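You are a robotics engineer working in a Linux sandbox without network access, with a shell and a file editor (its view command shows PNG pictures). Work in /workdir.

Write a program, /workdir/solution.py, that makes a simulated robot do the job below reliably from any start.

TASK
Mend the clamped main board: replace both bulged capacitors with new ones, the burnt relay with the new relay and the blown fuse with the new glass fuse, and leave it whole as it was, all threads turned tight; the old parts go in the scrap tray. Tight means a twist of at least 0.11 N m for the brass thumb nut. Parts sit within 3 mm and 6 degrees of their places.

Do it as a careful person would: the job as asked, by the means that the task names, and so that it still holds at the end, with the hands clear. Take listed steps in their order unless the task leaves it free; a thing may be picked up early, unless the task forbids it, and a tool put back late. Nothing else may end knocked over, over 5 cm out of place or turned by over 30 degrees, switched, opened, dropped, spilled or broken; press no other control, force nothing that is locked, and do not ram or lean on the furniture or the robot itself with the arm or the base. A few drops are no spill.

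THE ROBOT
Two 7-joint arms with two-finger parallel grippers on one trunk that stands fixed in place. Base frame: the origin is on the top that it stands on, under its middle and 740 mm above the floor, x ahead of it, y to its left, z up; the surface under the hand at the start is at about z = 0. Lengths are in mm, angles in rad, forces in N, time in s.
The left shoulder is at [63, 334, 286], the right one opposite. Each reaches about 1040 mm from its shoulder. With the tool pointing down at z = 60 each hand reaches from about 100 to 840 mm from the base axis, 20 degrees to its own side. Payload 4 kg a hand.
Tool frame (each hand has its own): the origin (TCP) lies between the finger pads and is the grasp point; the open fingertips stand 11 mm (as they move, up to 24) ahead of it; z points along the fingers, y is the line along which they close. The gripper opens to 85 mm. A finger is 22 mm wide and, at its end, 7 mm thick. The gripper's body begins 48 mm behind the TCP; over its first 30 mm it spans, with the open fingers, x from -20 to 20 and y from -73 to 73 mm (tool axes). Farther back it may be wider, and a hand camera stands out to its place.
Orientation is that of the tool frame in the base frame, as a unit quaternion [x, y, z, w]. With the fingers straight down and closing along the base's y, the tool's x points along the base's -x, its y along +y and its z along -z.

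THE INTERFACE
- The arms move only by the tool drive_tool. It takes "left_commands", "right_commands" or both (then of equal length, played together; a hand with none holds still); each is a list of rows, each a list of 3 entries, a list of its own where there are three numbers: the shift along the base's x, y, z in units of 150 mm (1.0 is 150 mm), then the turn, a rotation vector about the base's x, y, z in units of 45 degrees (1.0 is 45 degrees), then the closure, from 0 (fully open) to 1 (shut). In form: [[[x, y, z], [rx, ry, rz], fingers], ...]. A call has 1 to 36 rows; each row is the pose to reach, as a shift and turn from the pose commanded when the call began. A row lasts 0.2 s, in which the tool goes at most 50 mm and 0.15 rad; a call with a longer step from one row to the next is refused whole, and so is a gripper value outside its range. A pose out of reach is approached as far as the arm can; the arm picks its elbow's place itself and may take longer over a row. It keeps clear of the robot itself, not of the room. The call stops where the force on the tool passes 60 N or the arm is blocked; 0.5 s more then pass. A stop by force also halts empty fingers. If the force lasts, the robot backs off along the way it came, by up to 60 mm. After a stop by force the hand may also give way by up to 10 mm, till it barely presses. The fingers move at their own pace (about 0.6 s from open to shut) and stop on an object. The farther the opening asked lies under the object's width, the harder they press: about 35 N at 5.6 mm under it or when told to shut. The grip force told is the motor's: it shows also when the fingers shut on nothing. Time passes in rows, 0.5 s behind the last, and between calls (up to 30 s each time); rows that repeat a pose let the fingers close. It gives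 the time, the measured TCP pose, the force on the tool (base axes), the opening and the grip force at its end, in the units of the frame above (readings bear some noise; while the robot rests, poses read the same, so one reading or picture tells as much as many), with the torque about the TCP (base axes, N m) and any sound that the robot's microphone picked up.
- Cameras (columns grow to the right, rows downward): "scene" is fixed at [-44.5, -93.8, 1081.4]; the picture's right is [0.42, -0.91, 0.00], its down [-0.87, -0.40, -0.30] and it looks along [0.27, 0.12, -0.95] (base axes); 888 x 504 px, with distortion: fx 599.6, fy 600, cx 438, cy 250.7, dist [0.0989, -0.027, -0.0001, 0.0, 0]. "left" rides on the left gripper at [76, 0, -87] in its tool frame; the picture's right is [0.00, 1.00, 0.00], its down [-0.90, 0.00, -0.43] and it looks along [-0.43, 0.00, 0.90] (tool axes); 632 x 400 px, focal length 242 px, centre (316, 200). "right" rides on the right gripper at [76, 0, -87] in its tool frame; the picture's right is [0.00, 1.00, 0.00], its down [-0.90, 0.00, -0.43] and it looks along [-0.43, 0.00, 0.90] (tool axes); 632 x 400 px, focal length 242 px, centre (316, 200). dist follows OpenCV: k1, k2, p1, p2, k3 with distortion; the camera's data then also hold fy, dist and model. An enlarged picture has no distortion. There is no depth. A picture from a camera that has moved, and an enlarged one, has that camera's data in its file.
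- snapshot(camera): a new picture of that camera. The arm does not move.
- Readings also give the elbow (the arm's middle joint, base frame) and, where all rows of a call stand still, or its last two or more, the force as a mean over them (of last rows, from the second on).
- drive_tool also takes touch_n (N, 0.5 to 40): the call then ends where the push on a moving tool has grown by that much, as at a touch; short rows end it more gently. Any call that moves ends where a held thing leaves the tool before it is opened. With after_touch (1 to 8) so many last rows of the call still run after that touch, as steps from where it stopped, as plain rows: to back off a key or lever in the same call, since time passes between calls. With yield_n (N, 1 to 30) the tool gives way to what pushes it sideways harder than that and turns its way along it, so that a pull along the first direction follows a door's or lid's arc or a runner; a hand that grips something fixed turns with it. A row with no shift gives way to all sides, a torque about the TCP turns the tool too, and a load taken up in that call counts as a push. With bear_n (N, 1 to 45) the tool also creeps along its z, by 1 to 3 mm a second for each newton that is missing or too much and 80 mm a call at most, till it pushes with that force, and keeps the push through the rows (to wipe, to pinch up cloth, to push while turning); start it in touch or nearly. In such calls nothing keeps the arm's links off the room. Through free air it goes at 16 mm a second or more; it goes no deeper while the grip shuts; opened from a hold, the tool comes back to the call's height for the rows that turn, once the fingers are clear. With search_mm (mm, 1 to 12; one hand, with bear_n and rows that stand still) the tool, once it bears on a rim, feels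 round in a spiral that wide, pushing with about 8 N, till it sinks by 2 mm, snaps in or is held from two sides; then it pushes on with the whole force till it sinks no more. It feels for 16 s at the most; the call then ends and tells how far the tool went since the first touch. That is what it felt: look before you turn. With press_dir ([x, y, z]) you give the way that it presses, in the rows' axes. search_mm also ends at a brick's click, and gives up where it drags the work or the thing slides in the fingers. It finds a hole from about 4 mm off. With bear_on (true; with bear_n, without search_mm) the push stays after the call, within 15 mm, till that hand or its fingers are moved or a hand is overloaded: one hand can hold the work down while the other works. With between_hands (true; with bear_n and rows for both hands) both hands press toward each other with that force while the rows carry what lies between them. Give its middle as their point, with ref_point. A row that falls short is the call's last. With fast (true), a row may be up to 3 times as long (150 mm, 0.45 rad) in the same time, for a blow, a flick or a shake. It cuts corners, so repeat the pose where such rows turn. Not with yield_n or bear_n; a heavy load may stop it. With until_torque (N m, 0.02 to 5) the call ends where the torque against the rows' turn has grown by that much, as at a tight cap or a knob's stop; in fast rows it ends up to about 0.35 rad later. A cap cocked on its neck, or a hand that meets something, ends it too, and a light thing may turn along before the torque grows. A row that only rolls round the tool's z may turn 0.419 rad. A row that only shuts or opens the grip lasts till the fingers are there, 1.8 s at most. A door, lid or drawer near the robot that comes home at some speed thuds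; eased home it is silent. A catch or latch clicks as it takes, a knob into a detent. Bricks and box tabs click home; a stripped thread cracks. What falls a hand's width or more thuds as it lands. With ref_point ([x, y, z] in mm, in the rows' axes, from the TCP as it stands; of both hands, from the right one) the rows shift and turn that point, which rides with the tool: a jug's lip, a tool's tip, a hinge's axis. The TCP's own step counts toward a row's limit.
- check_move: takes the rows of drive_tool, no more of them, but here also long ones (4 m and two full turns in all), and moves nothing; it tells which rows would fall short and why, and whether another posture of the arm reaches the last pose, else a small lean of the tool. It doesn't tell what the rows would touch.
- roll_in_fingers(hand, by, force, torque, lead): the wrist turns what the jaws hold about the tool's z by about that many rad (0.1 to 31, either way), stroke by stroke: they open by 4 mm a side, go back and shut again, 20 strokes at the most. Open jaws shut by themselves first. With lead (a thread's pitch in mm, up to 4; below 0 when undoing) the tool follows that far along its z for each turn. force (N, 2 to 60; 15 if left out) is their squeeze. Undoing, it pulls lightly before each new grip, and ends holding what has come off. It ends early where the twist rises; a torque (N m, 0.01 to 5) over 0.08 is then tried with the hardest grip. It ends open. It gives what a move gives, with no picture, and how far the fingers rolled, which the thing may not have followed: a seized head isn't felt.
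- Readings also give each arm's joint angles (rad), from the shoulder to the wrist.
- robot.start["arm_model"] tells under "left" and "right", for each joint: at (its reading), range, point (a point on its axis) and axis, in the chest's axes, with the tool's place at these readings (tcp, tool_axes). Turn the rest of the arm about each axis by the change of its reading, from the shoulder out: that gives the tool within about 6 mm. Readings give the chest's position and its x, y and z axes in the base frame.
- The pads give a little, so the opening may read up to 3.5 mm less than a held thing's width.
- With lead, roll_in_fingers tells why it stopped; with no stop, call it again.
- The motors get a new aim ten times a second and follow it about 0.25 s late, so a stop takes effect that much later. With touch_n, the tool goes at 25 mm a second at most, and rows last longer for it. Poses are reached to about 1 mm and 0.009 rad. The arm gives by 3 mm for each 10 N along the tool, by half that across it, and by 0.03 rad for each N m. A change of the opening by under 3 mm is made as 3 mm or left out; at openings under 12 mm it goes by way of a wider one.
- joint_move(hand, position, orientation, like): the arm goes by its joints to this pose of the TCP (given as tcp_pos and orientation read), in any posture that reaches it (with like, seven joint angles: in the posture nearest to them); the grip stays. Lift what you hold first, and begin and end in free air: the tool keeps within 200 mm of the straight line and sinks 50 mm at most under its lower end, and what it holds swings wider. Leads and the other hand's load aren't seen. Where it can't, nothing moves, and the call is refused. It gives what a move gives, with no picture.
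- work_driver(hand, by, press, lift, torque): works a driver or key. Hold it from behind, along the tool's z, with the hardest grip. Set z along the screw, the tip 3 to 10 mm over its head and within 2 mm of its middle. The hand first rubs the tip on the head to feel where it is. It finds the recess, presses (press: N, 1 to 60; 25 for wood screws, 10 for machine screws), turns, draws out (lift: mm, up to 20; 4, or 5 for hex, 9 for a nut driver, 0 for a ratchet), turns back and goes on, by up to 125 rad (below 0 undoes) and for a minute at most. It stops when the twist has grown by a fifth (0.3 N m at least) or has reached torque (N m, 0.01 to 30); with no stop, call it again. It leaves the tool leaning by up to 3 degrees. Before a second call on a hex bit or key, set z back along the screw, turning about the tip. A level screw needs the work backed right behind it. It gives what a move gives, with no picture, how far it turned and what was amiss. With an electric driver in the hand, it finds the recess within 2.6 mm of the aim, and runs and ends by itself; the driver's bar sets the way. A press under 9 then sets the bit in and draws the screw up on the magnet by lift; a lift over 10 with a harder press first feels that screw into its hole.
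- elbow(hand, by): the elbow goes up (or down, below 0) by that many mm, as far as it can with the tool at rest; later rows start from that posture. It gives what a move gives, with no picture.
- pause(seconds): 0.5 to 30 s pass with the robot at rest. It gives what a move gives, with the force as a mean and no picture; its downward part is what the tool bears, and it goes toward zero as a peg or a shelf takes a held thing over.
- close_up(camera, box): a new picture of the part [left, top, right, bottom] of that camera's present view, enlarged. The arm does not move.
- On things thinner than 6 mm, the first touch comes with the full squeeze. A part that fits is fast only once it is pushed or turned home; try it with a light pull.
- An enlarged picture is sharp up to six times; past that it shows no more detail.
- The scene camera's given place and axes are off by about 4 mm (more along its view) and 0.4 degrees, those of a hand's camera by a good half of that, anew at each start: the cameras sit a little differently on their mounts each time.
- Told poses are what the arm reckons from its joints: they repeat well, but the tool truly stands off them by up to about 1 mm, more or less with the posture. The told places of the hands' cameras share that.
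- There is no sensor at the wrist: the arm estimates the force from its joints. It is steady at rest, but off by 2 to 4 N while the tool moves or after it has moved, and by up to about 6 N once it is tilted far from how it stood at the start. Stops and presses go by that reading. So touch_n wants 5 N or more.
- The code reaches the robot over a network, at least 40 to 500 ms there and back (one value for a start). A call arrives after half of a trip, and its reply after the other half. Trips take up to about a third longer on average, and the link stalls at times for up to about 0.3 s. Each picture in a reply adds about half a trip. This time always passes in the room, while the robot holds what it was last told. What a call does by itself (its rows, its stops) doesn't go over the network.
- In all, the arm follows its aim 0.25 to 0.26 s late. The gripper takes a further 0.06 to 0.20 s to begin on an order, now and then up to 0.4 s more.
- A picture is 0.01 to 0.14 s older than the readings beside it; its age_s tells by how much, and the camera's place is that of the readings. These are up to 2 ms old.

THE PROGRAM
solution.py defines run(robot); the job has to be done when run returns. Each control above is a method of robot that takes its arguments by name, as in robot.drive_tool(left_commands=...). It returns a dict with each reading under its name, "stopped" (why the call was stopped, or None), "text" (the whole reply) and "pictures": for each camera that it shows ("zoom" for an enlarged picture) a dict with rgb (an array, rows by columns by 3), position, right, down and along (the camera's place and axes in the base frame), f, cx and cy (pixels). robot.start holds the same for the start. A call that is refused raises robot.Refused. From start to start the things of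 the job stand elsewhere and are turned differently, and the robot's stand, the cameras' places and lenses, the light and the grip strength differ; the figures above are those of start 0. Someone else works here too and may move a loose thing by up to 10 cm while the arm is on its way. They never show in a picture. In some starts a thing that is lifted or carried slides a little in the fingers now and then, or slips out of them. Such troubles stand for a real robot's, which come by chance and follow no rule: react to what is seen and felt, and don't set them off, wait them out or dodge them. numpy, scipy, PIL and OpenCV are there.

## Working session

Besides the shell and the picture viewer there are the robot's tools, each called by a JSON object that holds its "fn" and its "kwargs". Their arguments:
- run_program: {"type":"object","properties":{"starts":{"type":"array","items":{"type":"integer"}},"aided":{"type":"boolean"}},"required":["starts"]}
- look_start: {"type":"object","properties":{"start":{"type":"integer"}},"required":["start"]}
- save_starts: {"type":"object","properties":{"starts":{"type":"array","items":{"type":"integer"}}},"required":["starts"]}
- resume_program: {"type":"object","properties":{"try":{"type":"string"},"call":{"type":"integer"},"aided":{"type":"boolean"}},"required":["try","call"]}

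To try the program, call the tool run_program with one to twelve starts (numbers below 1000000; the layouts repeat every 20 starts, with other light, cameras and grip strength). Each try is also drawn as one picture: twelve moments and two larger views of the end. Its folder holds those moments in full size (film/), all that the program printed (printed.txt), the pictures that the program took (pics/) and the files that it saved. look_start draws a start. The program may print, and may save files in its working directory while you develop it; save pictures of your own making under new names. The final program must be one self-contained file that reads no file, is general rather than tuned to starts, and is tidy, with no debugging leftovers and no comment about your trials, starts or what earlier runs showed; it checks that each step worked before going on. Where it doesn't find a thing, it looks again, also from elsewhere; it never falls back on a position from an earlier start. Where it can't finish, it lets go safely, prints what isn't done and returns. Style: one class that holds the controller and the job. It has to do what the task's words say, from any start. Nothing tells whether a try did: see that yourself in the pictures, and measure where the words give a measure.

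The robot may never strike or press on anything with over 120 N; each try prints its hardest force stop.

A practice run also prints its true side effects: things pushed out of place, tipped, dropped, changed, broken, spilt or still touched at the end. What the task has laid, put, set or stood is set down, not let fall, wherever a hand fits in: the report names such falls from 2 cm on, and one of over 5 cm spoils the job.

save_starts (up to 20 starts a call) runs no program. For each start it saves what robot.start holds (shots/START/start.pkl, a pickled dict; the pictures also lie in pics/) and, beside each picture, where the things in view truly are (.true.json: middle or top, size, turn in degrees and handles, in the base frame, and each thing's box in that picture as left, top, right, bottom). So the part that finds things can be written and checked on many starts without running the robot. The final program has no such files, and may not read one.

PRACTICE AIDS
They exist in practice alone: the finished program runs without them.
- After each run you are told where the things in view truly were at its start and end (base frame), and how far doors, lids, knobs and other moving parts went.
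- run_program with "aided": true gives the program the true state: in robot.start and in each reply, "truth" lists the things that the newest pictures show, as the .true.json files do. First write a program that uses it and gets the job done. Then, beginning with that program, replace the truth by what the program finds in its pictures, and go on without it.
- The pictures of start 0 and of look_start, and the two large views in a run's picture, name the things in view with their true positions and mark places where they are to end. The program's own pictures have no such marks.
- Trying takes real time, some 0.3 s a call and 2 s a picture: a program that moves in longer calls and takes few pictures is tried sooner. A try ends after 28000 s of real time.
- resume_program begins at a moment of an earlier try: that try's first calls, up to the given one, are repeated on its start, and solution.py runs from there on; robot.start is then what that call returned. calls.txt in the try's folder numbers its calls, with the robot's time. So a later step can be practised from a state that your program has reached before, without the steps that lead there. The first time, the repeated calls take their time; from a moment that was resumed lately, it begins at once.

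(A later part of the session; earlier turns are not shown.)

```bash
cd /workdir && cat src/p4_job.py; cat dev.py; cat d4.py; cat build.py
```

```text
    # ---------------------------------------------------------------- getting to know the bench

    def furnish(self, cover):
        """Lays the fixtures and the board's own parts out round the seated cover's frame."""
        self.board = board = shift(*cover[:2, 3]) @ turn("z", np.degrees(np.arctan2(cover[1, 0], cover[0, 0])))
        for name, boxes in FIXTURES.items():
            self.solids[name] = [solid(board, *box[:4], -20, box[4]) for box in boxes]
        self.solids["lamp"] = [solid(board, *LAMP)]
        self.solids["studs"] = [solid(board @ shift(y=y), -5, 5, -5, 5, 0, STUD_TOP, 5) for y in STUDS]
        self.seats = {"cover": board @ shift(z=COVER_TOP - BODIES["cover"][3]),
                      "relay": board @ shift(0, RELAY_SOCKET, BOARD_TOP),
                      "fuse": board @ shift(*FUSE_SEAT) @ turn("x", 90) @ shift(z=-BODIES["fuse"][3] / 2)}
        for side, y in zip(("left", "right"), STUDS):
            self.seats[side + " nut"] = board @ shift(0, y, COVER_TOP)
        for side, y in zip(("left", "middle", "right"), CAPACITOR_SOCKETS):
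            self.seats[side + " capacitor"] = board @ shift(0, y, BOARD_TOP)
        self.things.update(self.seats)
        self.fitted.update(self.seats)

    def find_board(self):
        """Finds the board and the leaflet without going near them; returns the views that showed them."""
        views = [self.view_of(camera, picture) for camera, picture in self.robot.start["pictures"].items()]
        for _ in range(4):
            for guess in self.board_guesses(views)[:4]:
                guess = guess @ shift(z=COVER_TOP - BODIES["cover"][3])
                for camera in (RIGHT, "scene", LEFT):
                    cover = self.cover_in(self.enlarge(camera, corners_of("cover", guess, 15)), guess, 50)
                    if cover is not None:
                        self.furnish(guess if self.apart(cover, guess) > 25 else cover)
                        self.place_leaflet(views)
                        return views
            for hand in OTHER:
                self.glide(hand, shift(-60, 0, 25) @ self.aim[hand])
            views = [self.look(camera) for camera in (RIGHT, "scene", LEFT)]
        raise RuntimeError("the board is nowhere to be seen")

    def study_cover(self, hand):
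        """Calibrates a hand's camera on the cover's dots; returns the cover's frame and some wide views."""
        self.work_with(hand)
        cover, sightings, views = self.seats["cover"], [], []
        for heading in (0, 90, -90, 180, 45, -45):
            headings = heading + np.degrees(np.arctan2(cover[1, 0], cover[0, 0])) + np.array([0, 20, -20])
            if len(sightings) < 3 and self.view_from(hand, carry(cover, (0, 0, 48)), 200, headings, (14, 24, 4)):
                view = self.enlarge(hand, corners_of("cover", cover), 1.05)
                dots = self.read_dots(view, cover)
                if dots and len(dots[0]) > 110:
                    sightings.append((view, dots))
                    cover = self.calibrate(hand, sightings, cover)
                    views.append(self.look(hand))
        if len(sightings) < 2:
            raise RuntimeError(f"the {hand} camera gets no good sight of the cover")
        return cover, views

    def find_spare_fuse(self):
        """The new fuse is clipped on that end of the foam which shows less of the foam's colour."""
        self.search("foam")
        ends = [self.things["foam"] @ turn("z", heading) @ shift(*SPARE_FUSE) for heading in (0, 180)]
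        views = [self.look(RIGHT), self.look("scene")]
        pink = [np.max([sample(self.coloured(view["tones"], "foam"),
                               self.project(view, carry(end, lattice([-2, 0, 2], np.arange(-15, 16)))))
                        for view in views], axis=0).mean() for end in ends]
        end = ends[np.argmin(pink)]
        self.things["new fuse"] = end @ turn("x", 90) @ shift(z=-BODIES["fuse"][3] / 2)
        self.fitted.add("new fuse")
        self.solids["spare clips"] = [solid(end, -7, 7, y, y + 8, -11, 4) for y in (-18, 10)]

    def set_up(self):
        views, boards = self.find_board(), {}
        for hand in (LEFT, RIGHT):
            cover, seen = self.study_cover(hand)
            views += seen
            self.furnish(cover)
            boards[hand] = self.board
        self.bias = {hand: board @ inverse(self.board) for hand, board in boards.items()}
        self.place_leaflet(views)
        self.search("tray")
        self.find_spare_fuse()
        for name in NEW_PARTS:
            self.search(name)

    # ---------------------------------------------------------------- the nuts

    def over_stud(self, name, tool, sense):
        """Brings the right hand over a nut's grip, in a posture that allows long strokes; returns grip and stroke."""
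        skip = [name, "studs", "cover"]
        for stroke in (5.2, 4.2, 3.0, 1.8):
            options = []
            for heading in range(0, 360, 40):
                first = tool @ turn("z", heading)
                turns = [first @ turn("z", -sense * np.degrees(stroke) * share) for share in (0.25, 0.5, 0.75, 1)]
                options.append((0.0, [shift(z=30) @ first, first, *turns]))
            if any(self.postures(RIGHT, options, 30, skip)):
                return self.approach(RIGHT, options, 30, skip)[1], stroke
        raise RuntimeError(f"the right hand has no room to turn the {name}")

    def spin(self, angle, follow=True, **options):
        """Turns the right hand anticlockwise, seen from above, and lets it follow the thread."""
        rise = THREAD_PITCH * angle / (2 * np.pi) * follow
        self.play(RIGHT, rise * UP, angle * UP, int(np.ceil(abs(angle) / 0.23)), **options)

    def comes_away(self):
        """Pulls lightly at what the right hand holds, and goes back if that stays fast."""
        aim, height = self.aim[RIGHT], self.height(RIGHT)
        self.drive(RIGHT, shift(z=height + 4.5 - aim[2, 3]) @ aim, pace=3, dwell=1)
        if self.height(RIGHT) - height > 3:
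            return True
        self.drive(RIGHT, shift(z=height - aim[2, 3]) @ aim)
        return False

    def get_round_nut(self, name, sense):
        """Brings the open right fingers round a nut on its stud; returns the stroke that they can make."""
        self.work_with(RIGHT)
        self.set_fingers(RIGHT, 30)
        tool, stroke = self.over_stud(name, self.top_grips(name, self.things[name])[0][1], sense)
        self.drive(RIGHT, tool, pace=5, touch_n=12)
        self.settle(RIGHT, tool)
        return stroke

    def regrip_nut(self, name, stroke):
        self.let_go(RIGHT)
        self.set_fingers(RIGHT, 28)
        self.spin(-stroke, follow=False)
        self.close_on(RIGHT, name, self.things[name])

    def unscrew(self, name):
        stroke = self.get_round_nut(name, 1)
        self.close_on(RIGHT, name, self.things[name])
        for turned in np.arange(stroke, 75, stroke):
            self.spin(stroke)
            if turned > 25 and self.comes_away():
                self.fitted.remove(name)
                return self.move_by(RIGHT, z=8)
            self.regrip_nut(name, stroke)
        raise RuntimeError(f"the {name} does not come off")

    def hold_upright(self, name):
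        """Gets a loose nut into the right hand, top up; one that lies otherwise is stood up on the bench first."""
        for _ in range(5):
            hand = self.get_hold_of(name)
            if hand == RIGHT and self.held[hand][1][2, 2] < -0.98:
                return
            self.lay(hand, self.clear_spots(hand), lambda frame: np.degrees(np.arccos(np.clip(frame[2, 2], -1, 1))) / 5)
            self.astray.add(name)
        raise RuntimeError(f"the {name} will not stand upright")

    def take_nut_off(self, name):
        if name in self.fitted:
            self.unscrew(name)
        self.hold_upright(name)
        self.put_aside(RIGHT, self.seats[name])

    def start_thread(self, name):
        """Sets the held nut on its stud and turns it till the thread holds it; returns the stroke."""
        on_top = shift(z=STUD_TOP - COVER_TOP) @ self.seats[name]
        for offset in OFFSETS[:7]:
            tool, stroke = self.over_stud(name, self.top_grips(name, on_top)[0][1], -1)
            self.measure_hold(RIGHT)
            nut = tool @ self.held[RIGHT][1]
            tool = shift(*on_top[:3, 3] + offset) @ pose(axes=squared(name, nut, UP)[:3, :3]) @ inverse(nut) @ tool
            self.glide(RIGHT, shift(z=2) @ tool)
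            self.settle(RIGHT, shift(z=2) @ tool)
            self.move_by(RIGHT, z=-5.5, pace=1, dwell=1)
            self.spin(-stroke, pivot=self.tool(RIGHT)[:3, :3] @ self.held[RIGHT][1][:3, 3])
            if not self.comes_away():
                return stroke
            self.move_by(RIGHT, z=15)
        raise RuntimeError(f"the {name} does not take the thread")

    def put_nut_on(self, name):
        if name not in self.fitted:
            self.hold_upright(name)
            stroke = self.start_thread(name)
            self.fitted.add(name)
            self.let_go(RIGHT)
            self.set_fingers(RIGHT, 28)
            self.move_by(RIGHT, z=30)
        self.things[name] = shift(z=self.things[name][2, 3] - COVER_TOP) @ self.seats[name]
        self.get_round_nut(name, -1)
        for _ in range(4):
            self.call("roll_in_fingers", hand=RIGHT, by=31, force=30, torque=TIGHT, lead=THREAD_PITCH)
            self.aim[RIGHT] = self.tool(RIGHT)
            if "twist" in self.now["text"]:
                break
        self.things[name] = self.seats[name]
        self.closure[RIGHT] = 1 - 30 / 85
        self.glide(RIGHT, shift(z=HOVER) @ self.aim[RIGHT])

    # ---------------------------------------------------------------- the cover

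    def slide_way(self, grip):
        """Options for the right hand to slide the held cover in over the studs from either end."""
        seated = self.seats["cover"] @ inverse(grip)
        raised = shift(z=COVER_LIFT) @ seated
        return [(cost, [shift(*side * COVER_SLIDE * self.board[:3, 1]) @ raised, raised, seated])
                for cost, side in ((0.0, -1), (3.0, 1))]

    def lift_cover(self):
        """Takes the cover and raises it: just over the studs if it sits on them, else well clear of the board."""
        seated = "cover" in self.fitted
        self.get_hold_of("cover", [RIGHT])
        if not seated and lowest("cover", self.tool(RIGHT) @ self.held[RIGHT][1]) > 25:
            self.glide(RIGHT, shift(z=HOVER) @ self.aim[RIGHT])
        self.measure_hold(RIGHT)
        return seated

    def slide_cover(self, tool):
        self.drive(RIGHT, tool, pace=8, touch_n=12)
        if self.now["stopped"]:
            raise RuntimeError("the cover catches on something")

    def take_cover_off(self):
        if self.lift_cover():
            outside, over, _ = self.slide_way(self.held[RIGHT][1])[0][1]
            self.glide(RIGHT, over)
            self.slide_cover(outside)
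        self.put_aside(RIGHT, self.seats["cover"])

    def put_cover_on(self):
        hand = RIGHT
        self.lift_cover()
        grip = self.held[hand][1]
        outside, over, _ = self.approach(hand, self.slide_way(grip), self.opening(hand) + 12, ["board", "studs"])
        self.measure_hold(hand)
        slid = grip @ inverse(self.held[hand][1])
        self.glide(hand, outside @ slid)
        self.slide_cover(over @ slid)
        for offset in OFFSETS:
            self.measure_hold(hand)
            tool = shift(*offset) @ self.seats["cover"] @ inverse(self.held[hand][1])
            self.glide(hand, shift(z=9) @ tool)
            self.settle(hand, shift(z=9) @ tool)
            self.move_by(hand, z=-10.5, pace=1.5, dwell=1, touch_n=12)
            if self.height(hand) < tool[2, 3] + 1.5:
                self.release(hand, self.opening(hand) + 14)
                self.things["cover"] = self.seats["cover"]
                return self.fitted.add("cover")
            self.glide(hand, shift(z=COVER_LIFT) @ tool)
        raise RuntimeError("the cover does not go over the studs")

    # ---------------------------------------------------------------- the parts

    def press_home(self, hand, tool, travel):
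        """Pushes the held part down its last travel, to where the tool has this pose; tells whether it went in."""
        self.glide(hand, shift(z=travel + 2) @ tool)
        self.settle(hand, shift(z=travel + 2) @ tool, within=0.2)
        self.move_by(hand, z=-5, pace=1, dwell=1)
        touch, snapped = self.height(hand), False
        for push in (5.0, 6.0):
            self.move_by(hand, z=self.height(hand) - push - self.aim[hand][2, 3], pace=0.7, dwell=2)
            snapped |= self.heard("snap")
        if snapped or touch - self.height(hand) > 3:
            self.move_by(hand, z=self.height(hand) - 7 - self.aim[hand][2, 3], pace=1, dwell=2)
            snapped |= self.heard("snap")
        self.move_by(hand, z=self.height(hand) - self.aim[hand][2, 3])
        return snapped

    def plug_in(self, name, socket):
        """Plugs a new capacitor or relay into an empty socket."""
        hand, kind = self.fetch(name), kind_of(name)
        seat, opening = self.bias[hand] @ self.seats[socket], self.grip_width[hand] + 10
        self.work_with(hand)
        for offset in OFFSETS:
            self.approach(hand, self.from_above([(0.0, seat @ inverse(self.held[hand][1]))]), opening, ["board"])
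            self.measure_hold(hand)
            holes = self.find_holes(hand, kind, seat)
            tool = shift(*offset) @ holes @ inverse(self.held[hand][1])
            self.glide(hand, shift(z=HOVER) @ tool)
            if self.press_home(hand, tool, PIN_LENGTH):
                self.fitted.add(name)
                return self.release(hand, opening)
            self.glide(hand, shift(z=HOVER) @ tool)
        raise RuntimeError(f"the {name} does not go into its socket")

    def clip_in(self, name, socket):
        """Presses the new fuse into the empty clips."""
        hand = self.get_hold_of(name, (LEFT, RIGHT))
        seat = self.bias[hand] @ self.seats[socket]
        middle = shift(z=BODIES["fuse"][3] / 2)
        for offset in OFFSETS:
            grip = self.held[hand][1] @ middle
            tools = [(abs(roll - 90) / 7, seat @ middle @ turn("y", flip) @ turn("z", roll) @ inverse(grip))
                     for flip in (0, 180) for roll in range(0, 360, 5)]
            tools = [(np.degrees(np.arcsin(abs(tool[2, 1]))) / 7, tool) for _, tool in tools if tool[2, 2] < -0.5]
            planned = self.approach(hand, self.from_above(tools), 15, ["clips"])[1]
            self.measure_hold(hand)
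            tool = shift(*offset) @ planned @ grip @ inverse(self.held[hand][1] @ middle)
            self.glide(hand, shift(z=HOVER) @ tool)
            if self.press_home(hand, tool, 5):
                self.fitted.add(name)
                return self.release(hand, 15)
            self.glide(hand, shift(z=HOVER) @ tool)
        raise RuntimeError(f"the {name} does not go into its clips")

    # ---------------------------------------------------------------- the job

    def back_off(self):
        """After a trouble: frees the fingers of what is fast, and draws the hands up."""
        for hand in OTHER:
            self.aim[hand] = self.tool(hand)
            if self.held[hand] and self.held[hand][0] in self.fitted:
                self.let_go(hand)
            if not self.held[hand] and self.closure[hand] == 1:
                self.set_fingers(hand, self.grip_width[hand] + 10)
            if self.height(hand) < 130:
                self.move_by(hand, z=HOVER, pace=10)

    def attempt(self, step, *arguments):
        """Does a step of the job; after a trouble it takes the step up again from how things then are."""
        for _ in range(6):
            try:
                return step(*arguments)
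            except (RuntimeError, self.robot.Refused) as error:
                trouble = error
                print(f"Trouble: {trouble}.")
            try:
                self.back_off()
            except (RuntimeError, self.robot.Refused) as error:
                print(f"Trouble: {error}.")
        raise RuntimeError(trouble)

    def mend(self):
        nuts = ("left nut", "right nut")
        self.attempt(self.set_up)
        for nut in nuts:
            self.attempt(self.take_nut_off, nut)
        self.attempt(self.take_cover_off)
        for old, new in zip([*self.attempt(self.find_bulged), "relay", "fuse"], (*NEW_PARTS, "new fuse")):
            self.attempt(self.scrap, old)
            self.attempt(self.clip_in if old == "fuse" else self.plug_in, new, old)
        self.attempt(self.put_cover_on)
        for nut in nuts:
            self.attempt(self.put_nut_on, nut)
        for hand in OTHER:
            self.attempt(self.rest, hand)

import json, pickle, time, base64, zlib, traceback, sys
class Dev(Mender):
    tag='x'; done=(); calls=0; npic=0
    def __init__(s,robot,state=None):
        s.t0=time.time(); s.logf=open('log.txt','w'); s.results=[]
        if state is None: super().__init__(robot)
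        else:
            s.__dict__.update(state); s.done=list(s.results); s.results=[]
            class R:
                start=state['start']; Refused=robot.Refused
                def __getattr__(_,k): return getattr(robot,k)
            for p in R.start['pictures'].values(): p['rgb']=np.zeros(p['rgb'],np.uint8)
            s.robot=R()
    def log(s,*a):
        with np.printoptions(precision=2,suppress=True,linewidth=250):
            print(f"[{s.calls} t={s.now['t']:.0f} r={time.time()-s.t0:.0f}]",*a,file=s.logf,flush=True)
    def where(s,n=3):
        f=sys._getframe(2); o=[]
        while f:
            c=f.f_code.co_name
            if c not in('call','play','drive','move_by','glide','swing','travel','look','enlarge','keep','attempt','mend','run','<genexpr>','<listcomp>','wrap') and 'solution' in f.f_code.co_filename+'solution' and hasattr(Mender,c): o.append(c)
            f=f.f_back
        return o[:n]
    def call(s,control,**k):
        try: r=super().call(control,**k)
        except s.robot.Refused as e: s.log('REFUSED',control,e); raise
        s.calls+=1
        ex=[l for l in r['text'].split('\n') if l and not l.startswith(('t:','left','right','chest','truth'))]
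        if control not in('snapshot','close_up'):
            h=k.get('hand') or ('left' if 'left_commands' in k else 'right')
            n=len(k.get(h+'_commands',[]))
            s.log('  ',control[:1],h[0],n,'/'.join(s.where(2)),np.array(r[h+'_tcp_pos']),'F',np.array(r[h+'_wrist_force']),'Tz',r[h+'_wrist_torque'][2],'op',r[h+'_opening'],('STOP '+r['stopped'][:150]) if r['stopped'] else '',*[e[:300] for e in ex if not e.startswith('stopped')])
        return r
    def keep(s,view):
        if view is None: return None
        s.npic+=1; n=f"v{s.npic:03d}_{(s.where(1)+['x'])[0]}_{s.tag}".replace(' ','_')
        cv2.imwrite(n+'.png',view['rgb'][...,::-1])
        d={k:v for k,v in view.items() if k in('camera','told','dist','pose','focal','centre')}
        d.update(tool={h:s.tool(h) for h in OTHER},opening={h:s.opening(h) for h in OTHER},joints={h:s.joints(h) for h in OTHER},held=dict(s.held),things=dict(s.things),board=s.board,truth=s.now.get('truth'),seats=s.seats,bias=s.bias)
        pickle.dump(d,open(n+'.pkl','wb')); s.log('pic',n); return view
    def look(s,c): return s.keep(super().look(c))
    def enlarge(s,*a,**k): return s.keep(super().enlarge(*a,**k))
    def save(s):
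        d={k:v for k,v in s.__dict__.items() if k not in('robot','logf','t0','done')}
        d['now']={k:v for k,v in s.now.items() if k!='pictures'}
        d['start']={**s.robot.start,'pictures':{c:{**p,'rgb':p['rgb'].shape} for c,p in s.robot.start['pictures'].items()}}
        pickle.dump(d,open(f'state_{s.calls}.pkl','wb'))
    def attempt(s,step,*a):
        if len(s.results)<len(s.done): s.results.append(s.done[len(s.results)]); return s.results[-1]
        s.save(); s.tag=str(a[0]) if a else step.__name__; s.log('STEP',step.__name__,*a)
        if step.__name__ in STOP: raise SystemExit
        def wrap(*a):
            try: return step(*a)
            except Exception as e: s.log('TROUBLE',repr(e),'/'.join(f.name for f in traceback.extract_tb(e.__traceback__)[1:])); raise
        r=super().attempt(wrap,*a); s.results.append(r); return r
    def back_off(s): super().back_off(); s.save()
    def search(s,n):
        super().search(n); F=s.things[n]; s.log('FOUND',n,middle_of(n,F),'z',F[:3,2],'x',F[:3,0])
    def best_pose(s,v,k,m): r=super().best_pose(v,k,m); s.log('best',k,len(v),m,round(r[1],2)); return r
    def delta(s,n,a,b): return middle_of(n,b)-middle_of(n,a),np.degrees(difference(a,b)[1])
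    def measure_hold(s,h):
        n,g=s.held[h]; super().measure_hold(h); G=s.held[h][1]; s.log('hold',n,'mid',middle_of(n,G),'d',*s.delta(n,g,G))
    def glance(s,h,n):
        a=s.things[n]; r=super().glance(h,n); s.log('glance',n,r,*s.delta(n,a,s.things[n])); return r
    def sight_in_hand(s,l,f,n): r=super().sight_in_hand(l,f,n); s.log('sight',n,*s.delta(n,f,r)); return r
    def find_holes(s,h,k,seat): r=super().find_holes(h,k,seat); s.log('holes',r[:3,3],r[:3,3]-seat[:3,3]); return r
STOP=(); STATE=None
def run(robot):
    s=Dev(robot,STATE and pickle.loads(zlib.decompress(base64.b64decode(STATE))))
    try: s.mend()
    except SystemExit: pass
    except Exception: traceback.print_exc(limit=-3); s.save()
    print('calls',s.calls,'t',s.now['t'],'real',round(time.time()-s.t0))
NEW_PARTS=(); OFFSETS=OFFSETS[:4]
def limited(s,step,*a):
    for k in range(2):
        try: return step(*a)
        except (RuntimeError,s.robot.Refused) as e: print('Trouble',str(e)[:80]); s.back_off()
    raise SystemExit
Mender.attempt=limited
def accuracy(s):
    h=RIGHT; s.work_with(h); T=s.board@shift(0,-18,160)@turn('z',90)@DOWN
    s.approach(h,[(0,[T,shift(z=-30)@T])])
    def go(d,n=1,dw=0):
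        s.play(h,np.array(d,float),np.zeros(3),n,dw); w,r=difference(s.aim[h],s.tool(h)); s.log('ERR',d,n,dw,w,np.degrees(r),s.joints(h)*1000)
    for _ in range(3): go((0,0,0))
    go((0,0,0),1,5)
    for ax in range(3):
        for d in (.3,.3,.3,.3,-.3,-.3,-.3,-.3): go(tuple(np.eye(3)[ax]*d),1,1)
    for _ in range(3):
        go((0,0,-6),6,1); go((0,0,-2),2,1); go((0,0,-2),2,4); go((0,0,10),1,1)
    for _ in range(6): go((0,0,-1),1,0)
    s.call('pause',seconds=3); s.log('ERR',difference(s.aim[h],s.tool(h)))
def mend(s):
    c=tuple(np.round(s.robot.start['truth'][0]['centre'][:2])) if False else None
    s.attempt(s.set_up); c=tuple((s.board[:2,3]/10).round().astype(int)*10)
    if c in((240,30),(290,130)):
        if c==(240,30): s.attempt(lambda:accuracy(s))
        s.attempt(s.scrap,'fuse'); s.attempt(s.clip_in,'new fuse','fuse')
        s.view_from(LEFT,middle_of('fuse',s.seats['fuse']),160); s.enlarge(LEFT,corners_of('fuse',s.seats['fuse'],8))
    elif c==(190,80):
        s.attempt(s.take_nut_off,'right nut'); s.attempt(s.put_nut_on,'right nut')
    else:
        for n in('left nut','right nut'): s.attempt(s.take_nut_off,n)
        s.attempt(s.take_cover_off); s.attempt(s.put_cover_on)
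Dev.mend=mend
"""build.py [dev.py] [state.pkl] [stop=step] [other dev files]"""
import sys,glob,base64,zlib
t=''.join(open(f).read() for f in sorted(glob.glob('src/p*.py')))
open('job.py','w').write(t)
for f in sys.argv[1:]:
    if f.endswith('.pkl'): t+='\nSTATE=%r\n'%base64.b64encode(zlib.compress(open(f,'rb').read())).decode()
    elif f.startswith('stop='): t+='\nSTOP=%r\n'%f[5:].split(',')
    else: t+='\n'+open(f).read()
open('solution.py','w').write(t)
```

```bash
cd /workdir && ls runs | tail -8; python3 lg.py 015_start220 0 999 ERR | cut -c1-200; cat lg.py vw.py
```

```text
014_start201
014_start205
014_start208
014_start217
015_start220
015_start221
015_start222
015_start226
37 t81 ERR (0, 0, 0) 1 0 [-0.05 -0.19 0.4] [0.08 0.08 0.05] [297. 714. -1236. 1906. 764. 1100. 2868.]
38 t82 ERR (0, 0, 0) 1 0 [-0.05 -0.19 0.3] [0.08 0.08 0.05] [297. 714. -1236. 1906. 764. 1100. 2868.]
39 t83 ERR (0, 0, 0) 1 0 [-0.05 -0.19 0.3] [0.08 0.08 0.05] [297. 714. -1236. 1906. 764. 1100. 2868.]
40 t84 ERR (0, 0, 0) 1 5 [-0.05 -0.19 0.3] [0.08 0.08 0.05] [297. 714. -1236. 1906. 764. 1100. 2868.]
41 t86 ERR (np.float64(0.3), np.float64(0.0), np.float64(0.0)) 1 1 [-0.35 -0.19 0.3] [0.08 0.08 0.05] [297. 714. -1236. 1906. 764. 1100. 2868.]
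42 t86 ERR (np.float64(0.3), np.float64(0.0), np.float64(0.0)) 1 1 [0.35 0.21 0.2] [0.08 0.08 -0.11] [297. 716. -1234. 1904. 764. 1101. 2869.]
43 t87 ERR (np.float64(0.3), np.float64(0.0), np.float64(0.0)) 1 1 [-0.05 0.21 0.2] [0.08 0.08 0.05] [297. 714. -1234. 1904. 764. 1101. 2869.]
44 t88 ERR (np.float64(0.3), np.float64(0.0), np.float64(0.0)) 1 1 [-0.35 0.21 0.2] [0.08 0.08 0.05] [297. 714. -1236. 1904. 764. 1101. 2869.]
45 t89 ERR (np.float64(-0.3), np.float64(-0.0), np.float64(-0.0)) 1 1 [-0.05 0.21 0.2] [0.08 0.08 0.05] [297. 714. -1236. 1904. 764. 1101. 2869.]
46 t90 ERR (np.float64(-0.3), np.float64(-0.0), np.float64(-0.0)) 1 1 [0.35 0.21 0.2] [0.08 0.08 0.05] [297. 714. -1234. 1904. 764. 1101. 2869.]
47 t91 ERR (np.float64(-0.3), np.float64(-0.0), np.float64(-0.0)) 1 1 [0.65 0.21 0.2] [0.08 0.08 0.05] [297. 714. -1234. 1904. 764. 1101. 2869.]
48 t92 ERR (np.float64(-0.3), np.float64(-0.0), np.float64(-0.0)) 1 1 [0.15 -0.19 0.3] [0.08 0.08 0.05] [297. 714. -1236. 1906. 764. 1100. 2868.]
49 t93 ERR (np.float64(0.0), np.float64(0.3), np.float64(0.0)) 1 1 [0.15 -0.49 0.3] [0.08 0.08 0.05] [297. 714. -1236. 1906. 764. 1100. 2868.]
50 t94 ERR (np.float64(0.0), np.float64(0.3), np.float64(0.0)) 1 1 [-0.35 0.31 0.2] [0.08 0.08 0.05] [300. 714. -1234. 1904. 764. 1101. 2868.]
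51 t95 ERR (np.float64(0.0), np.float64(0.3), np.float64(0.0)) 1 1 [-0.35 -0.09 0.2] [0.08 0.08 0.05] [300. 714. -1234. 1904. 764. 1100. 2868.]
52 t96 ERR (np.float64(0.0), np.float64(0.3), np.float64(0.0)) 1 1 [-0.35 -0.39 0.2] [0.08 0.08 0.05] [300. 714. -1234. 1904. 764. 1100. 2868.]
53 t97 ERR (np.float64(-0.0), np.float64(-0.3), np.float64(-0.0)) 1 1 [-0.35 -0.09 0.2] [0.08 0.08 0.05] [300. 714. -1234. 1904. 764. 1100. 2868.]
54 t98 ERR (np.float64(-0.0), np.float64(-0.3), np.float64(-0.0)) 1 1 [-0.35 0.21 0.2] [0.08 0.08 0.05] [300. 714. -1234. 1904. 764. 1100. 2868.]
55 t99 ERR (np.float64(-0.0), np.float64(-0.3), np.float64(-0.0)) 1 1 [-0.35 0.51 0.2] [0.08 0.08 0.05] [300. 714. -1234. 1904. 764. 1100. 2868.]
56 t100 ERR (np.float64(-0.0), np.float64(-0.3), np.float64(-0.0)) 1 1 [-0.05 -0.09 0.] [0.08 0.08 0.05] [297. 714. -1236. 1906. 764. 1100. 2868.]
57 t101 ERR (np.float64(0.0), np.float64(0.0), np.float64(0.3)) 1 1 [-0.05 -0.09 -0.3] [0.08 0.08 0.05] [297. 714. -1236. 1906. 764. 1100. 2868.]
58 t102 ERR (np.float64(0.0), np.float64(0.0), np.float64(0.3)) 1 1 [-0.05 -0.09 -0.6] [0.08 0.08 0.05] [297. 714. -1236. 1906. 764. 1100. 2868.]
59 t103 ERR (np.float64(0.0), np.float64(0.0), np.float64(0.3)) 1 1 [0.15 -0.19 0.4] [0.08 0.08 -0.11] [297. 712. -1237. 1904. 763. 1101. 2869.]
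60 t104 ERR (np.float64(0.0), np.float64(0.0), np.float64(0.3)) 1 1 [0.05 -0.19 0.] [0.08 0.08 0.05] [297. 712. -1237. 1904. 763. 1101. 2869.]
61 t105 ERR (np.float64(-0.0), np.float64(-0.0), np.float64(-0.3)) 1 1 [0.05 -0.19 0.3] [0.08 0.08 0.05] [297. 712. -1237. 1904. 763. 1101. 2869.]
62 t106 ERR (np.float64(-0.0), np.float64(-0.0), np.float64(-0.3)) 1 1 [0.05 -0.19 0.7] [0.08 0.08 0.05] [297. 712. -1237. 1904. 763. 1101. 2869.]
63 t107 ERR (np.float64(-0.0), np.float64(-0.0), np.float64(-0.3)) 1 1 [-0.15 -0.29 -0.5] [0.08 0.08 0.05] [297. 714. -1236. 1906. 764. 1100. 2868.]
64 t108 ERR (np.float64(-0.0), np.float64(-0.0), np.float64(-0.3)) 1 1 [-0.15 -0.29 -0.1] [0.08 0.08 0.05] [297. 714. -1236. 1906. 764. 1100. 2868.]
65 t110 ERR (0, 0, -6) 6 1 [0.15 -0.39 0.2] [0.08 0.08 0.05] [304. 723. -1225. 1915. 777. 1087. 2859.]
66 t111 ERR (0, 0, -2) 2 1 [0.25 -0.19 0.1] [0.08 0.08 0.05] [305. 724. -1222. 1918. 780. 1082. 2855.]
67 t112 ERR (0, 0, -2) 2 4 [0.45 0.21 -0.3] [0.08 0.08 0.05] [309. 728. -1216. 1920. 785. 1077. 2852.]
68 t113 ERR (0, 0, 10) 1 1 [-0.65 -0.39 0.] [0.08 0.08 0.05] [297. 714. -1236. 1908. 764. 1098. 2866.]
69 t115 ERR (0, 0, -6) 6 1 [0.05 -0.19 -0.1] [0.08 0.08 0.05] [304. 723. -1225. 1915. 777. 1086. 2859.]
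70 t116 ERR (0, 0, -2) 2 1 [0.15 -0.59 -0.2] [0.08 0.08 0.05] [305. 724. -1222. 1918. 782. 1082. 2855.]
71 t118 ERR (0, 0, -2) 2 4 [0.35 -0.49 0.2] [0.08 0.08 0.05] [307. 728. -1216. 1922. 785. 1077. 2852.]
72 t119 ERR (0, 0, 10) 1 1 [-0.15 0.21 -0.1] [0.16 0. 0.05] [298. 714. -1236. 1906. 766. 1100. 2866.]
73 t121 ERR (0, 0, -6) 6 1 [0.05 0.11 -0.2] [0.08 0.08 0.05] [305. 724. -1223. 1913. 778. 1087. 2857.]
74 t122 ERR (0, 0, -2) 2 1 [0.05 0.31 -0.1] [0.08 0.08 0.05] [307. 726. -1220. 1916. 782. 1082. 2854.]
75 t124 ERR (0, 0, -2) 2 4 [-0.05 0.21 -0.4] [0.08 0.08 0.05] [309. 730. -1216. 1920. 787. 1077. 2850.]
76 t125 ERR (0, 0, 10) 1 1 [0.05 0.11 0.1] [0.08 0.08 0.05] [297. 716. -1236. 1906. 766. 1101. 2868.]
77 t126 ERR (0, 0, -1) 1 0 [-0.05 0.21 0.] [0.08 0.08 0.05] [298. 717. -1234. 1906. 768. 1100. 2866.]
78 t127 ERR (0, 0, -1) 1 0 [0.25 -0.09 -0.4] [0.08 0.08 0.05] [300. 717. -1232. 1908. 770. 1096. 2864.]
79 t127 ERR (0, 0, -1) 1 0 [0.05 0.11 -0.1] [0.08 0.08 0.05] [302. 719. -1230. 1909. 773. 1094. 2862.]
80 t128 ERR (0, 0, -1) 1 0 [0.05 0.21 -0.2] [0.08 0.08 0.05] [302. 721. -1229. 1911. 775. 1091. 2861.]
81 t129 ERR (0, 0, -1) 1 0 [0.05 -0.09 -0.3] [0.08 0.08 0.05] [304. 723. -1227. 1913. 777. 1089. 2859.]
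82 t130 ERR (0, 0, -1) 1 0 [-0.15 -0.09 -0.5] [0.08 0.08 -0.11] [305. 724. -1225. 1915. 778. 1086. 2857.]
83 t133 ERR (array([-0.05, -0.09, -0.4]), array([0., 0., 0.]))
"""lg.py run from to [all] : compact log"""
import sys,re,glob
f=glob.glob('runs/*'+sys.argv[1]+'*/log.txt')[-1] if not sys.argv[1].startswith('runs') else sys.argv[1]+'/log.txt'
a,b=int(sys.argv[2]),int(sys.argv[3]); pat=sys.argv[4] if len(sys.argv)>4 else None
for l in open(f):
    m=re.match(r'\[(\d+) t=(\d+) r=(\d+)\]',l)
    if m and a<=int(m[1])<=b and (pat=='all' or (re.search(pat,l) if pat else (l[m.end():m.end()+3]!='   ' and ' pic ' not in l or 'STOP' in l or 'heard' in l))):
        l=re.sub(r'\s+',' ',l[m.end():]).replace('[ ','[').replace(' ]',']').replace('capacitor','cap')
        l=re.sub(r'STOP stopped in row (\d+) \(\w+ hand\): (.{0,42}).*?(heard.*)?$',r'STOP r\1 \2 \3',l)
        print(m[1],'t'+m[2],l.strip()[:230])
import pickle,cv2,numpy as np,glob,json,os
from job import *
np.set_printoptions(precision=2,suppress=True,linewidth=200)
def mender(folder):
    class R: start=pickle.load(open('shots/0/start.pkl','rb'))
    m=Mender(R)
    for c in m.cast:
        m.cast[c]=m.colour_cast({'rgb':cv2.imread(f'{folder}/pics/000_{c}.png')[...,::-1]}) if os.path.exists(f'{folder}/pics/000_{c}.png') else m.cast[c]*0
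    return m
def load(n,m=None):
    n=n[:-4] if n.endswith(('.png','.pkl')) else n
    m=m or mender(os.path.dirname(n))
    d=pickle.load(open(n+'.pkl','rb')); d['rgb']=cv2.imread(n+'.png')[...,::-1].copy(); d['name']=n; d['tones']=m.tones_of(d['rgb'])-m.cast[d['camera']]; return d
def plane(v,F,u0,u1,w0,w1,res,step=10,gain=1):
    U,W=np.meshgrid(np.arange(u0,u1,res),np.arange(w0,w1,res)); uv=Mender.project(v,carry(F,np.stack([U,W,0*U],-1))).astype(np.float32)
    im=cv2.remap(v['rgb'],uv[...,0],uv[...,1],1); im=np.clip(im.astype(float)*gain,0,255).astype(np.uint8); o=im.copy()
    for k in range(-(-u0//step)*step,u1,step): c=int((k-u0)/res); cv2.line(o,(c,0),(c,9999),(0,255,255),1); cv2.putText(im,str(k),(c,10),0,.33,(255,255,0))
    for k in range(-(-w0//step)*step,w1,step): c=int((k-w0)/res); cv2.line(o,(0,c),(9999,c),(0,255,255),1); cv2.putText(im,str(k),(0,c),0,.33,(255,255,0))
    return cv2.addWeighted(im,.8,o,.2,0)
def grid(ims,cols,out='v/a.png',scale=1):
    h=max(i.shape[0] for i in ims); w=max(i.shape[1] for i in ims); o=np.zeros((-(-len(ims)//cols)*h,cols*w,3),np.uint8)
    for k,i in enumerate(ims): o[k//cols*h:k//cols*h+i.shape[0],k%cols*w:k%cols*w+i.shape[1]]=i
    if scale!=1: o=cv2.resize(o,None,fx=scale,fy=scale,interpolation=cv2.INTER_AREA)
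    cv2.imwrite(out,o[...,::-1])
def dots(im,px,col=(0,255,0),r=1):
    for u in np.reshape(px,(-1,2)): cv2.circle(im,(int(u[0]*16),int(u[1]*16)),r*16,col,-1,cv2.LINE_AA,4)
    return im
def overlay(m,v,kind,F,crop=None,gain=1):
    im=np.clip(v['rgb']*float(gain),0,255).astype(np.uint8).copy(); P,n,s=m.edges_of(v,kind,F); u=m.project(v,carry(F,P)); dots(im,u)
    dots(im,m.project(v,carry(F,[(0,0,-6)])),(255,0,0),3); dots(im,m.project(v,carry(F,[(-BODIES[kind][0],0,BODIES[kind][3])])),(255,0,255),3)
    if crop:
        c=(u.min(0)+u.max(0))/2; r=max(np.ptp(u,axis=0).max()*.62,10); M=np.array([[crop/2/r,0,crop/2-c[0]*crop/2/r],[0,crop/2/r,crop/2-c[1]*crop/2/r]])
        im=cv2.warpAffine(im,M,(crop,crop),flags=cv2.INTER_LINEAR)
    return im
def calibrated(f):
    m=mender(f)
    for h in OTHER:
        V=[load(x,m) for x in sorted(glob.glob(f+f'/v*cal_{h}.png'))]
        if V: G=V[0]['board']@shift(z=COVER_TOP-47.5); m.found=m.calibrate(h,[(v,m.read_dots(v,G)) for v in V],G)
    return m
def loadc(x,m): v=load(x,m); v['pose']=v['told']@m.mount_error.get(v['camera'],np.eye(4)); return v
def text(im,s): cv2.putText(im,s,(3,12),0,.42,(255,255,0)); return im
def compare(m,v,kind,F,size=150,mid=None):
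    eye,rays,col,cnt=m.patch(v,kind,middle_of(kind,F) if mid is None else mid); r=m.render(kind,F,eye,rays)
    return cv2.resize((np.dstack([r,col,col*0+(1-cnt)*.5])*255).astype(np.uint8),(size,size))
```

```bash
cd /workdir && grep -n "put_nut_on\|start_thread\|comes_away\|TROUBLE\|STEP\|hold" runs/015_start222/log.txt | tail -50 | cut -c1-520
```

```text
1:[0 t=0 r=1] STEP set_up
42:[36 t=90 r=137] STEP take_nut_off right nut
68:[62 t=168 r=251]    d r 3 comes_away/unscrew [189.7  -8.  112.8] F [  0.4   5.2 -14.3] Tz -0.11 op 17.9 
69:[63 t=169 r=252]    d r 1 comes_away/unscrew [189.7  -8.  112.8] F [ 0.2  2.1 -1.1] Tz -0.12 op 17.9 
74:[68 t=182 r=267]    d r 3 comes_away/unscrew [190.1  -8.2 113.2] F [  4.8   5.  -10.9] Tz 0.05 op 18.2 
75:[69 t=183 r=268]    d r 1 comes_away/unscrew [190.1  -8.2 113.2] F [ 4.4  2.5 -1. ] Tz 0.04 op 18.2 
80:[74 t=197 r=285]    d r 3 comes_away/unscrew [189.6  -7.9 113.6] F [ -0.6   5.  -11.1] Tz 0.09 op 18.6 
81:[75 t=198 r=286]    d r 1 comes_away/unscrew [189.6  -7.9 113.6] F [-0.9  2.7 -0.9] Tz 0.08 op 18.6 
86:[80 t=212 r=304]    d r 3 comes_away/unscrew [189.3  -8.9 119.3] F [ 1.1  0.1 -1.6] Tz -0.03 op 18.6 
89:[83 t=220 r=321] pic v024_measure_hold_right_nut
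90:[83 t=220 r=321] hold right nut mid [ 0.28 -0.08 18.8 ] d [-0.01 -0.08  0.26] [-0.01  0.23 -0.  ]
95:[87 t=225 r=329] STEP put_nut_on right nut
108:[99 t=242 r=349] pic v026_measure_hold_right_nut
109:[99 t=242 r=349] hold right nut mid [ 0.65  0.06 19.17] d [ 0.44  0.06 -0.17] [ 0.   -1.45  0.  ]
112:[102 t=251 r=372] pic v027_measure_hold_right_nut
113:[102 t=251 r=372] hold right nut mid [ 1.82 -0.05 19.74] d [ 1.16 -0.11  0.56] [ 0.   -0.95 -0.01]
114:[103 t=252 r=374]    d r 2 start_thread/put_nut_on [191.2  -7.7 118.3] F [-0.4  0.5  0.6] Tz -0.03 op 17.9 
115:[104 t=253 r=375]    d r 2 settle/start_thread [191.1  -8.2 119.2] F [-0.2  0.5  0.1] Tz 0.03 op 17.9 
116:[105 t=254 r=377]    d r 2 settle/start_thread [192.2  -8.3 118.9] F [-0.3  1.  -0.4] Tz 0.02 op 17.9 
117:[106 t=255 r=378]    d r 2 settle/start_thread [191.3  -8.2 119. ] F [ 0.2  0.  -0.7] Tz -0.01 op 17.9 
118:[107 t=256 r=379]    d r 2 settle/start_thread [191.2  -7.9 117.5] F [ 0.2  0.2 -0.5] Tz -0.03 op 17.9 
119:[108 t=258 r=382]    d r 7 start_thread/put_nut_on [191.1  -8.1 115.6] F [ 0.4 -1.8  9. ] Tz -0.04 op 17.9 
120:[109 t=263 r=392]    d r 23 spin/start_thread [190.5  -6.9 114.9] F [ 0.9 -4.   7.4] Tz -0.05 op 17.9 
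121:[110 t=264 r=395]    d r 4 comes_away/start_thread [190.4  -6.9 114.9] F [  2.5   0.  -10.1] Tz -0.05 op 17.9 
122:[111 t=265 r=397]    d r 1 comes_away/start_thread [190.4  -6.9 114.9] F [ 1.9 -2.4  0. ] Tz -0.05 op 17.9 
123:[112 t=266 r=398]    d r 1 set_fingers/put_nut_on [189.3  -6.8 115. ] F [-0.3 -1.2 -0.2] Tz -0.06 op 28.1 
124:[113 t=267 r=399]    d r 2 put_nut_on [189.4  -6.3 145.8] F [ 0.6  0.  -1. ] Tz -0.04 op 28.1 
130:[119 t=289 r=426]    d r 7 get_round_nut/put_nut_on [189.3  -8.6 113.8] F [-0.4  1.3  0.5] Tz 0.05 op 31.2 
135:[124 t=358 r=511]    r r 0 put_nut_on [190.2  -8.  113.1] F [-0.3  0.3 -0.3] Tz 0.0 op 28.9  fingers rolled: 17.977 strokes: 6
136:[125 t=418 r=594]    r r 0 put_nut_on [190.7  -8.1 112.3] F [-1.4 -0.3 -2. ] Tz 0.0 op 28.1  fingers rolled: 13.614 strokes: 5
137:[126 t=441 r=623]    r r 0 put_nut_on [190.4  -8.4 111.9] F [ 0.4  1.4 -0.3] Tz -0.04 op 28.1 STOP the twist at the wrist rose to the torque asked for fingers rolled: 1.239 strokes: 3
138:[127 t=442 r=625]    d r 3 put_nut_on [189.9  -8.5 167. ] F [ 1.4  0.1 -1.2] Tz -0.05 op 31.2 
```

```bash
cd /workdir && cat mont.py; ls runs/014_start217/*.png | sed 's/.*\///' | tr '\n' ' ' | sed 's/_capacitor//g; s/.png//g' | cut -c1-6000
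```

```text
import sys
from PIL import Image, ImageDraw
def mont(files,out,cols=2,w=None):
    ims=[Image.open(f).convert('RGB') for f in files]
    if w: ims=[i.resize((w,int(i.height*w/i.width)),Image.LANCZOS) for i in ims]
    W=max(i.width for i in ims);H=max(i.height for i in ims)
    m=Image.new('RGB',(W*cols,H*((len(ims)+cols-1)//cols)))
    for k,(i,f) in enumerate(zip(ims,files)):
        ImageDraw.Draw(i).text((3,3),'/'.join(f.split('/')[-2:]),fill=(255,255,0))
        m.paste(i,((k%cols)*W,(k//cols)*H))
    m.save(out)
if __name__=='__main__':
    a=sys.argv[1:]
    mont(a[3:],a[0],int(a[1]),int(a[2]) or None)
film v001_find_board_set_up v002_study_cover_set_up v003_study_cover_set_up v004_study_cover_set_up v005_study_cover_set_up v006_study_cover_set_up v007_study_cover_set_up v008_study_cover_set_up v009_study_cover_set_up v010_study_cover_set_up v011_study_cover_set_up v012_study_cover_set_up v013_study_cover_set_up v014_search_set_up v015_search_set_up v016_search_set_up v017_examine_set_up v018_search_set_up v019_search_set_up v020_search_set_up v021_examine_set_up v022_find_spare_fuse_set_up v023_find_spare_fuse_set_up v024_search_set_up v025_search_set_up v026_search_set_up v027_examine_set_up v028_examine_set_up v029_search_set_up v030_search_set_up v031_search_set_up v032_examine_set_up v033_examine_set_up v034_search_set_up v035_search_set_up v036_search_set_up v037_examine_set_up v038_examine_set_up v039_examine_set_up v040_measure_hold_left_nut v041_measure_hold_right_nut v042_measure_hold_take_cover_off v043_find_bulged_find_bulged v044_tray_spots_left v045_tray_spots_left v046_glance_first_new v047_measure_hold_first_new v048_measure_hold_first_new v049_sight_in_hand_first_new v050_sight_in_hand_first_new v051_measure_hold_first_new v052_measure_hold_first_new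 v053_find_holes_first_new v054_measure_hold_first_new v055_find_holes_first_new v056_measure_hold_first_new v057_find_holes_first_new v058_measure_hold_first_new v059_find_holes_first_new v060_measure_hold_first_new v061_find_holes_first_new v062_measure_hold_first_new v063_search_first_new v064_search_first_new v065_search_first_new v066_examine_first_new v067_examine_first_new v068_glance_first_new v069_measure_hold_first_new v070_measure_hold_first_new v071_sight_in_hand_first_new v072_sight_in_hand_first_new v073_measure_hold_first_new v074_measure_hold_first_new v075_find_holes_first_new v076_measure_hold_first_new v077_search_first_new v078_search_first_new v079_search_first_new v080_examine_first_new v081_examine_first_new v082_glance_first_new v083_measure_hold_first_new v084_search_first_new v085_search_first_new v086_search_first_new v087_examine_first_new v088_examine_first_new v089_glance_first_new v090_search_first_new v091_search_first_new v092_search_first_new v093_examine_first_new v094_examine_first_new v095_examine_first_new v096_examine_first_new v097_search_first_new v098_examine_first_new v099_examine_first_new v100_glance_first_new v101_measure_hold_first_new v102_measure_hold_first_new v103_search_first_new v104_search_first_new v105_search_first_new v106_examine_first_new v107_examine_first_new v108_glance_first_new v109_measure_hold_first_new v110_measure_hold_first_new v111_sight_in_hand_first_new v112_sight_in_hand_first_new v113_measure_hold_first_new v114_measure_hold_first_new v115_find_holes_first_new v116_tray_spots_right v117_tray_spots_right v118_tray_spots_right v119_glance_second_new v120_measure_hold_second_new v121_measure_hold_second_new v122_sight_in_hand_second_new v123_sight_in_hand_second_new v124_measure_hold_second_new v125_measure_hold_second_new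 v126_find_holes_second_new v127_measure_hold_second_new v128_find_holes_second_new v129_tray_spots_relay v130_tray_spots_relay v131_tray_spots_relay v132_glance_new_relay v133_measure_hold_new_relay v134_measure_hold_new_relay v135_search_new_relay v136_search_new_relay v137_search_new_relay v138_examine_new_relay v139_examine_new_relay v140_examine_new_relay v141_glance_new_relay v142_measure_hold_new_relay v143_measure_hold_new_relay v144_sight_in_hand_new_relay v145_measure_hold_new_relay v146_search_new_relay v147_search_new_relay v148_search_new_relay v149_examine_new_relay v150_examine_new_relay v151_examine_new_relay v152_glance_new_relay v153_measure_hold_new_relay v154_measure_hold_new_relay v155_search_new_relay v156_search_new_relay v157_search_new_relay v158_examine_new_relay v159_examine_new_relay v160_examine_new_relay v161_glance_new_relay v162_measure_hold_new_relay v163_measure_hold_new_relay v164_search_new_relay v165_search_new_relay v166_search_new_relay v167_examine_new_relay v168_examine_new_relay v169_examine_new_relay v170_glance_new_relay v171_measure_hold_new_relay v172_measure_hold_new_relay v173_sight_in_hand_new_relay v174_sight_in_hand_new_relay v175_measure_hold_new_relay v176_search_new_relay v177_search_new_relay v178_search_new_relay v179_examine_new_relay v180_examine_new_relay v181_examine_new_relay v182_glance_new_relay v183_measure_hold_new_relay v184_measure_hold_new_relay v185_search_new_relay v186_search_new_relay v187_search_new_relay v188_examine_new_relay v189_examine_new_relay v190_examine_new_relay v191_glance_new_relay v192_measure_hold_new_relay v193_measure_hold_new_relay v194_search_new_relay v195_search_new_relay v196_search_new_relay v197_examine_new_relay v198_examine_new_relay v199_examine_new_relay v200_glance_new_relay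 v201_measure_hold_new_relay v202_measure_hold_new_relay v203_search_new_relay v204_search_new_relay v205_search_new_relay v206_examine_new_relay v207_examine_new_relay v208_examine_new_relay v209_glance_new_relay v210_measure_hold_new_relay v211_measure_hold_new_relay v212_search_new_relay v213_search_new_relay v214_search_new_relay v215_examine_new_relay v216_examine_new_relay v217_examine_new_relay v218_glance_new_relay v219_measure_hold_new_relay v220_measure_hold_new_relay v221_search_new_relay v222_search_new_relay v223_search_new_relay v224_examine_new_relay v225_examine_new_relay v226_examine_new_relay v227_glance_new_relay v228_measure_hold_new_relay v229_measure_hold_new_relay v230_search_new_relay v231_search_new_relay v232_search_new_relay v233_examine_new_relay v234_examine_new_relay v235_examine_new_relay v236_glance_new_relay v237_measure_hold_new_relay v238_measure_hold_new_relay v239_search_new_relay v240_search_new_relay v241_search_new_relay v242_examine_new_relay v243_examine_new_relay v244_examine_new_relay v245_glance_new_relay v246_measure_hold_new_relay v247_measure_hold_new_relay v248_search_new_relay v249_search_new_relay v250_search_new_rel
```

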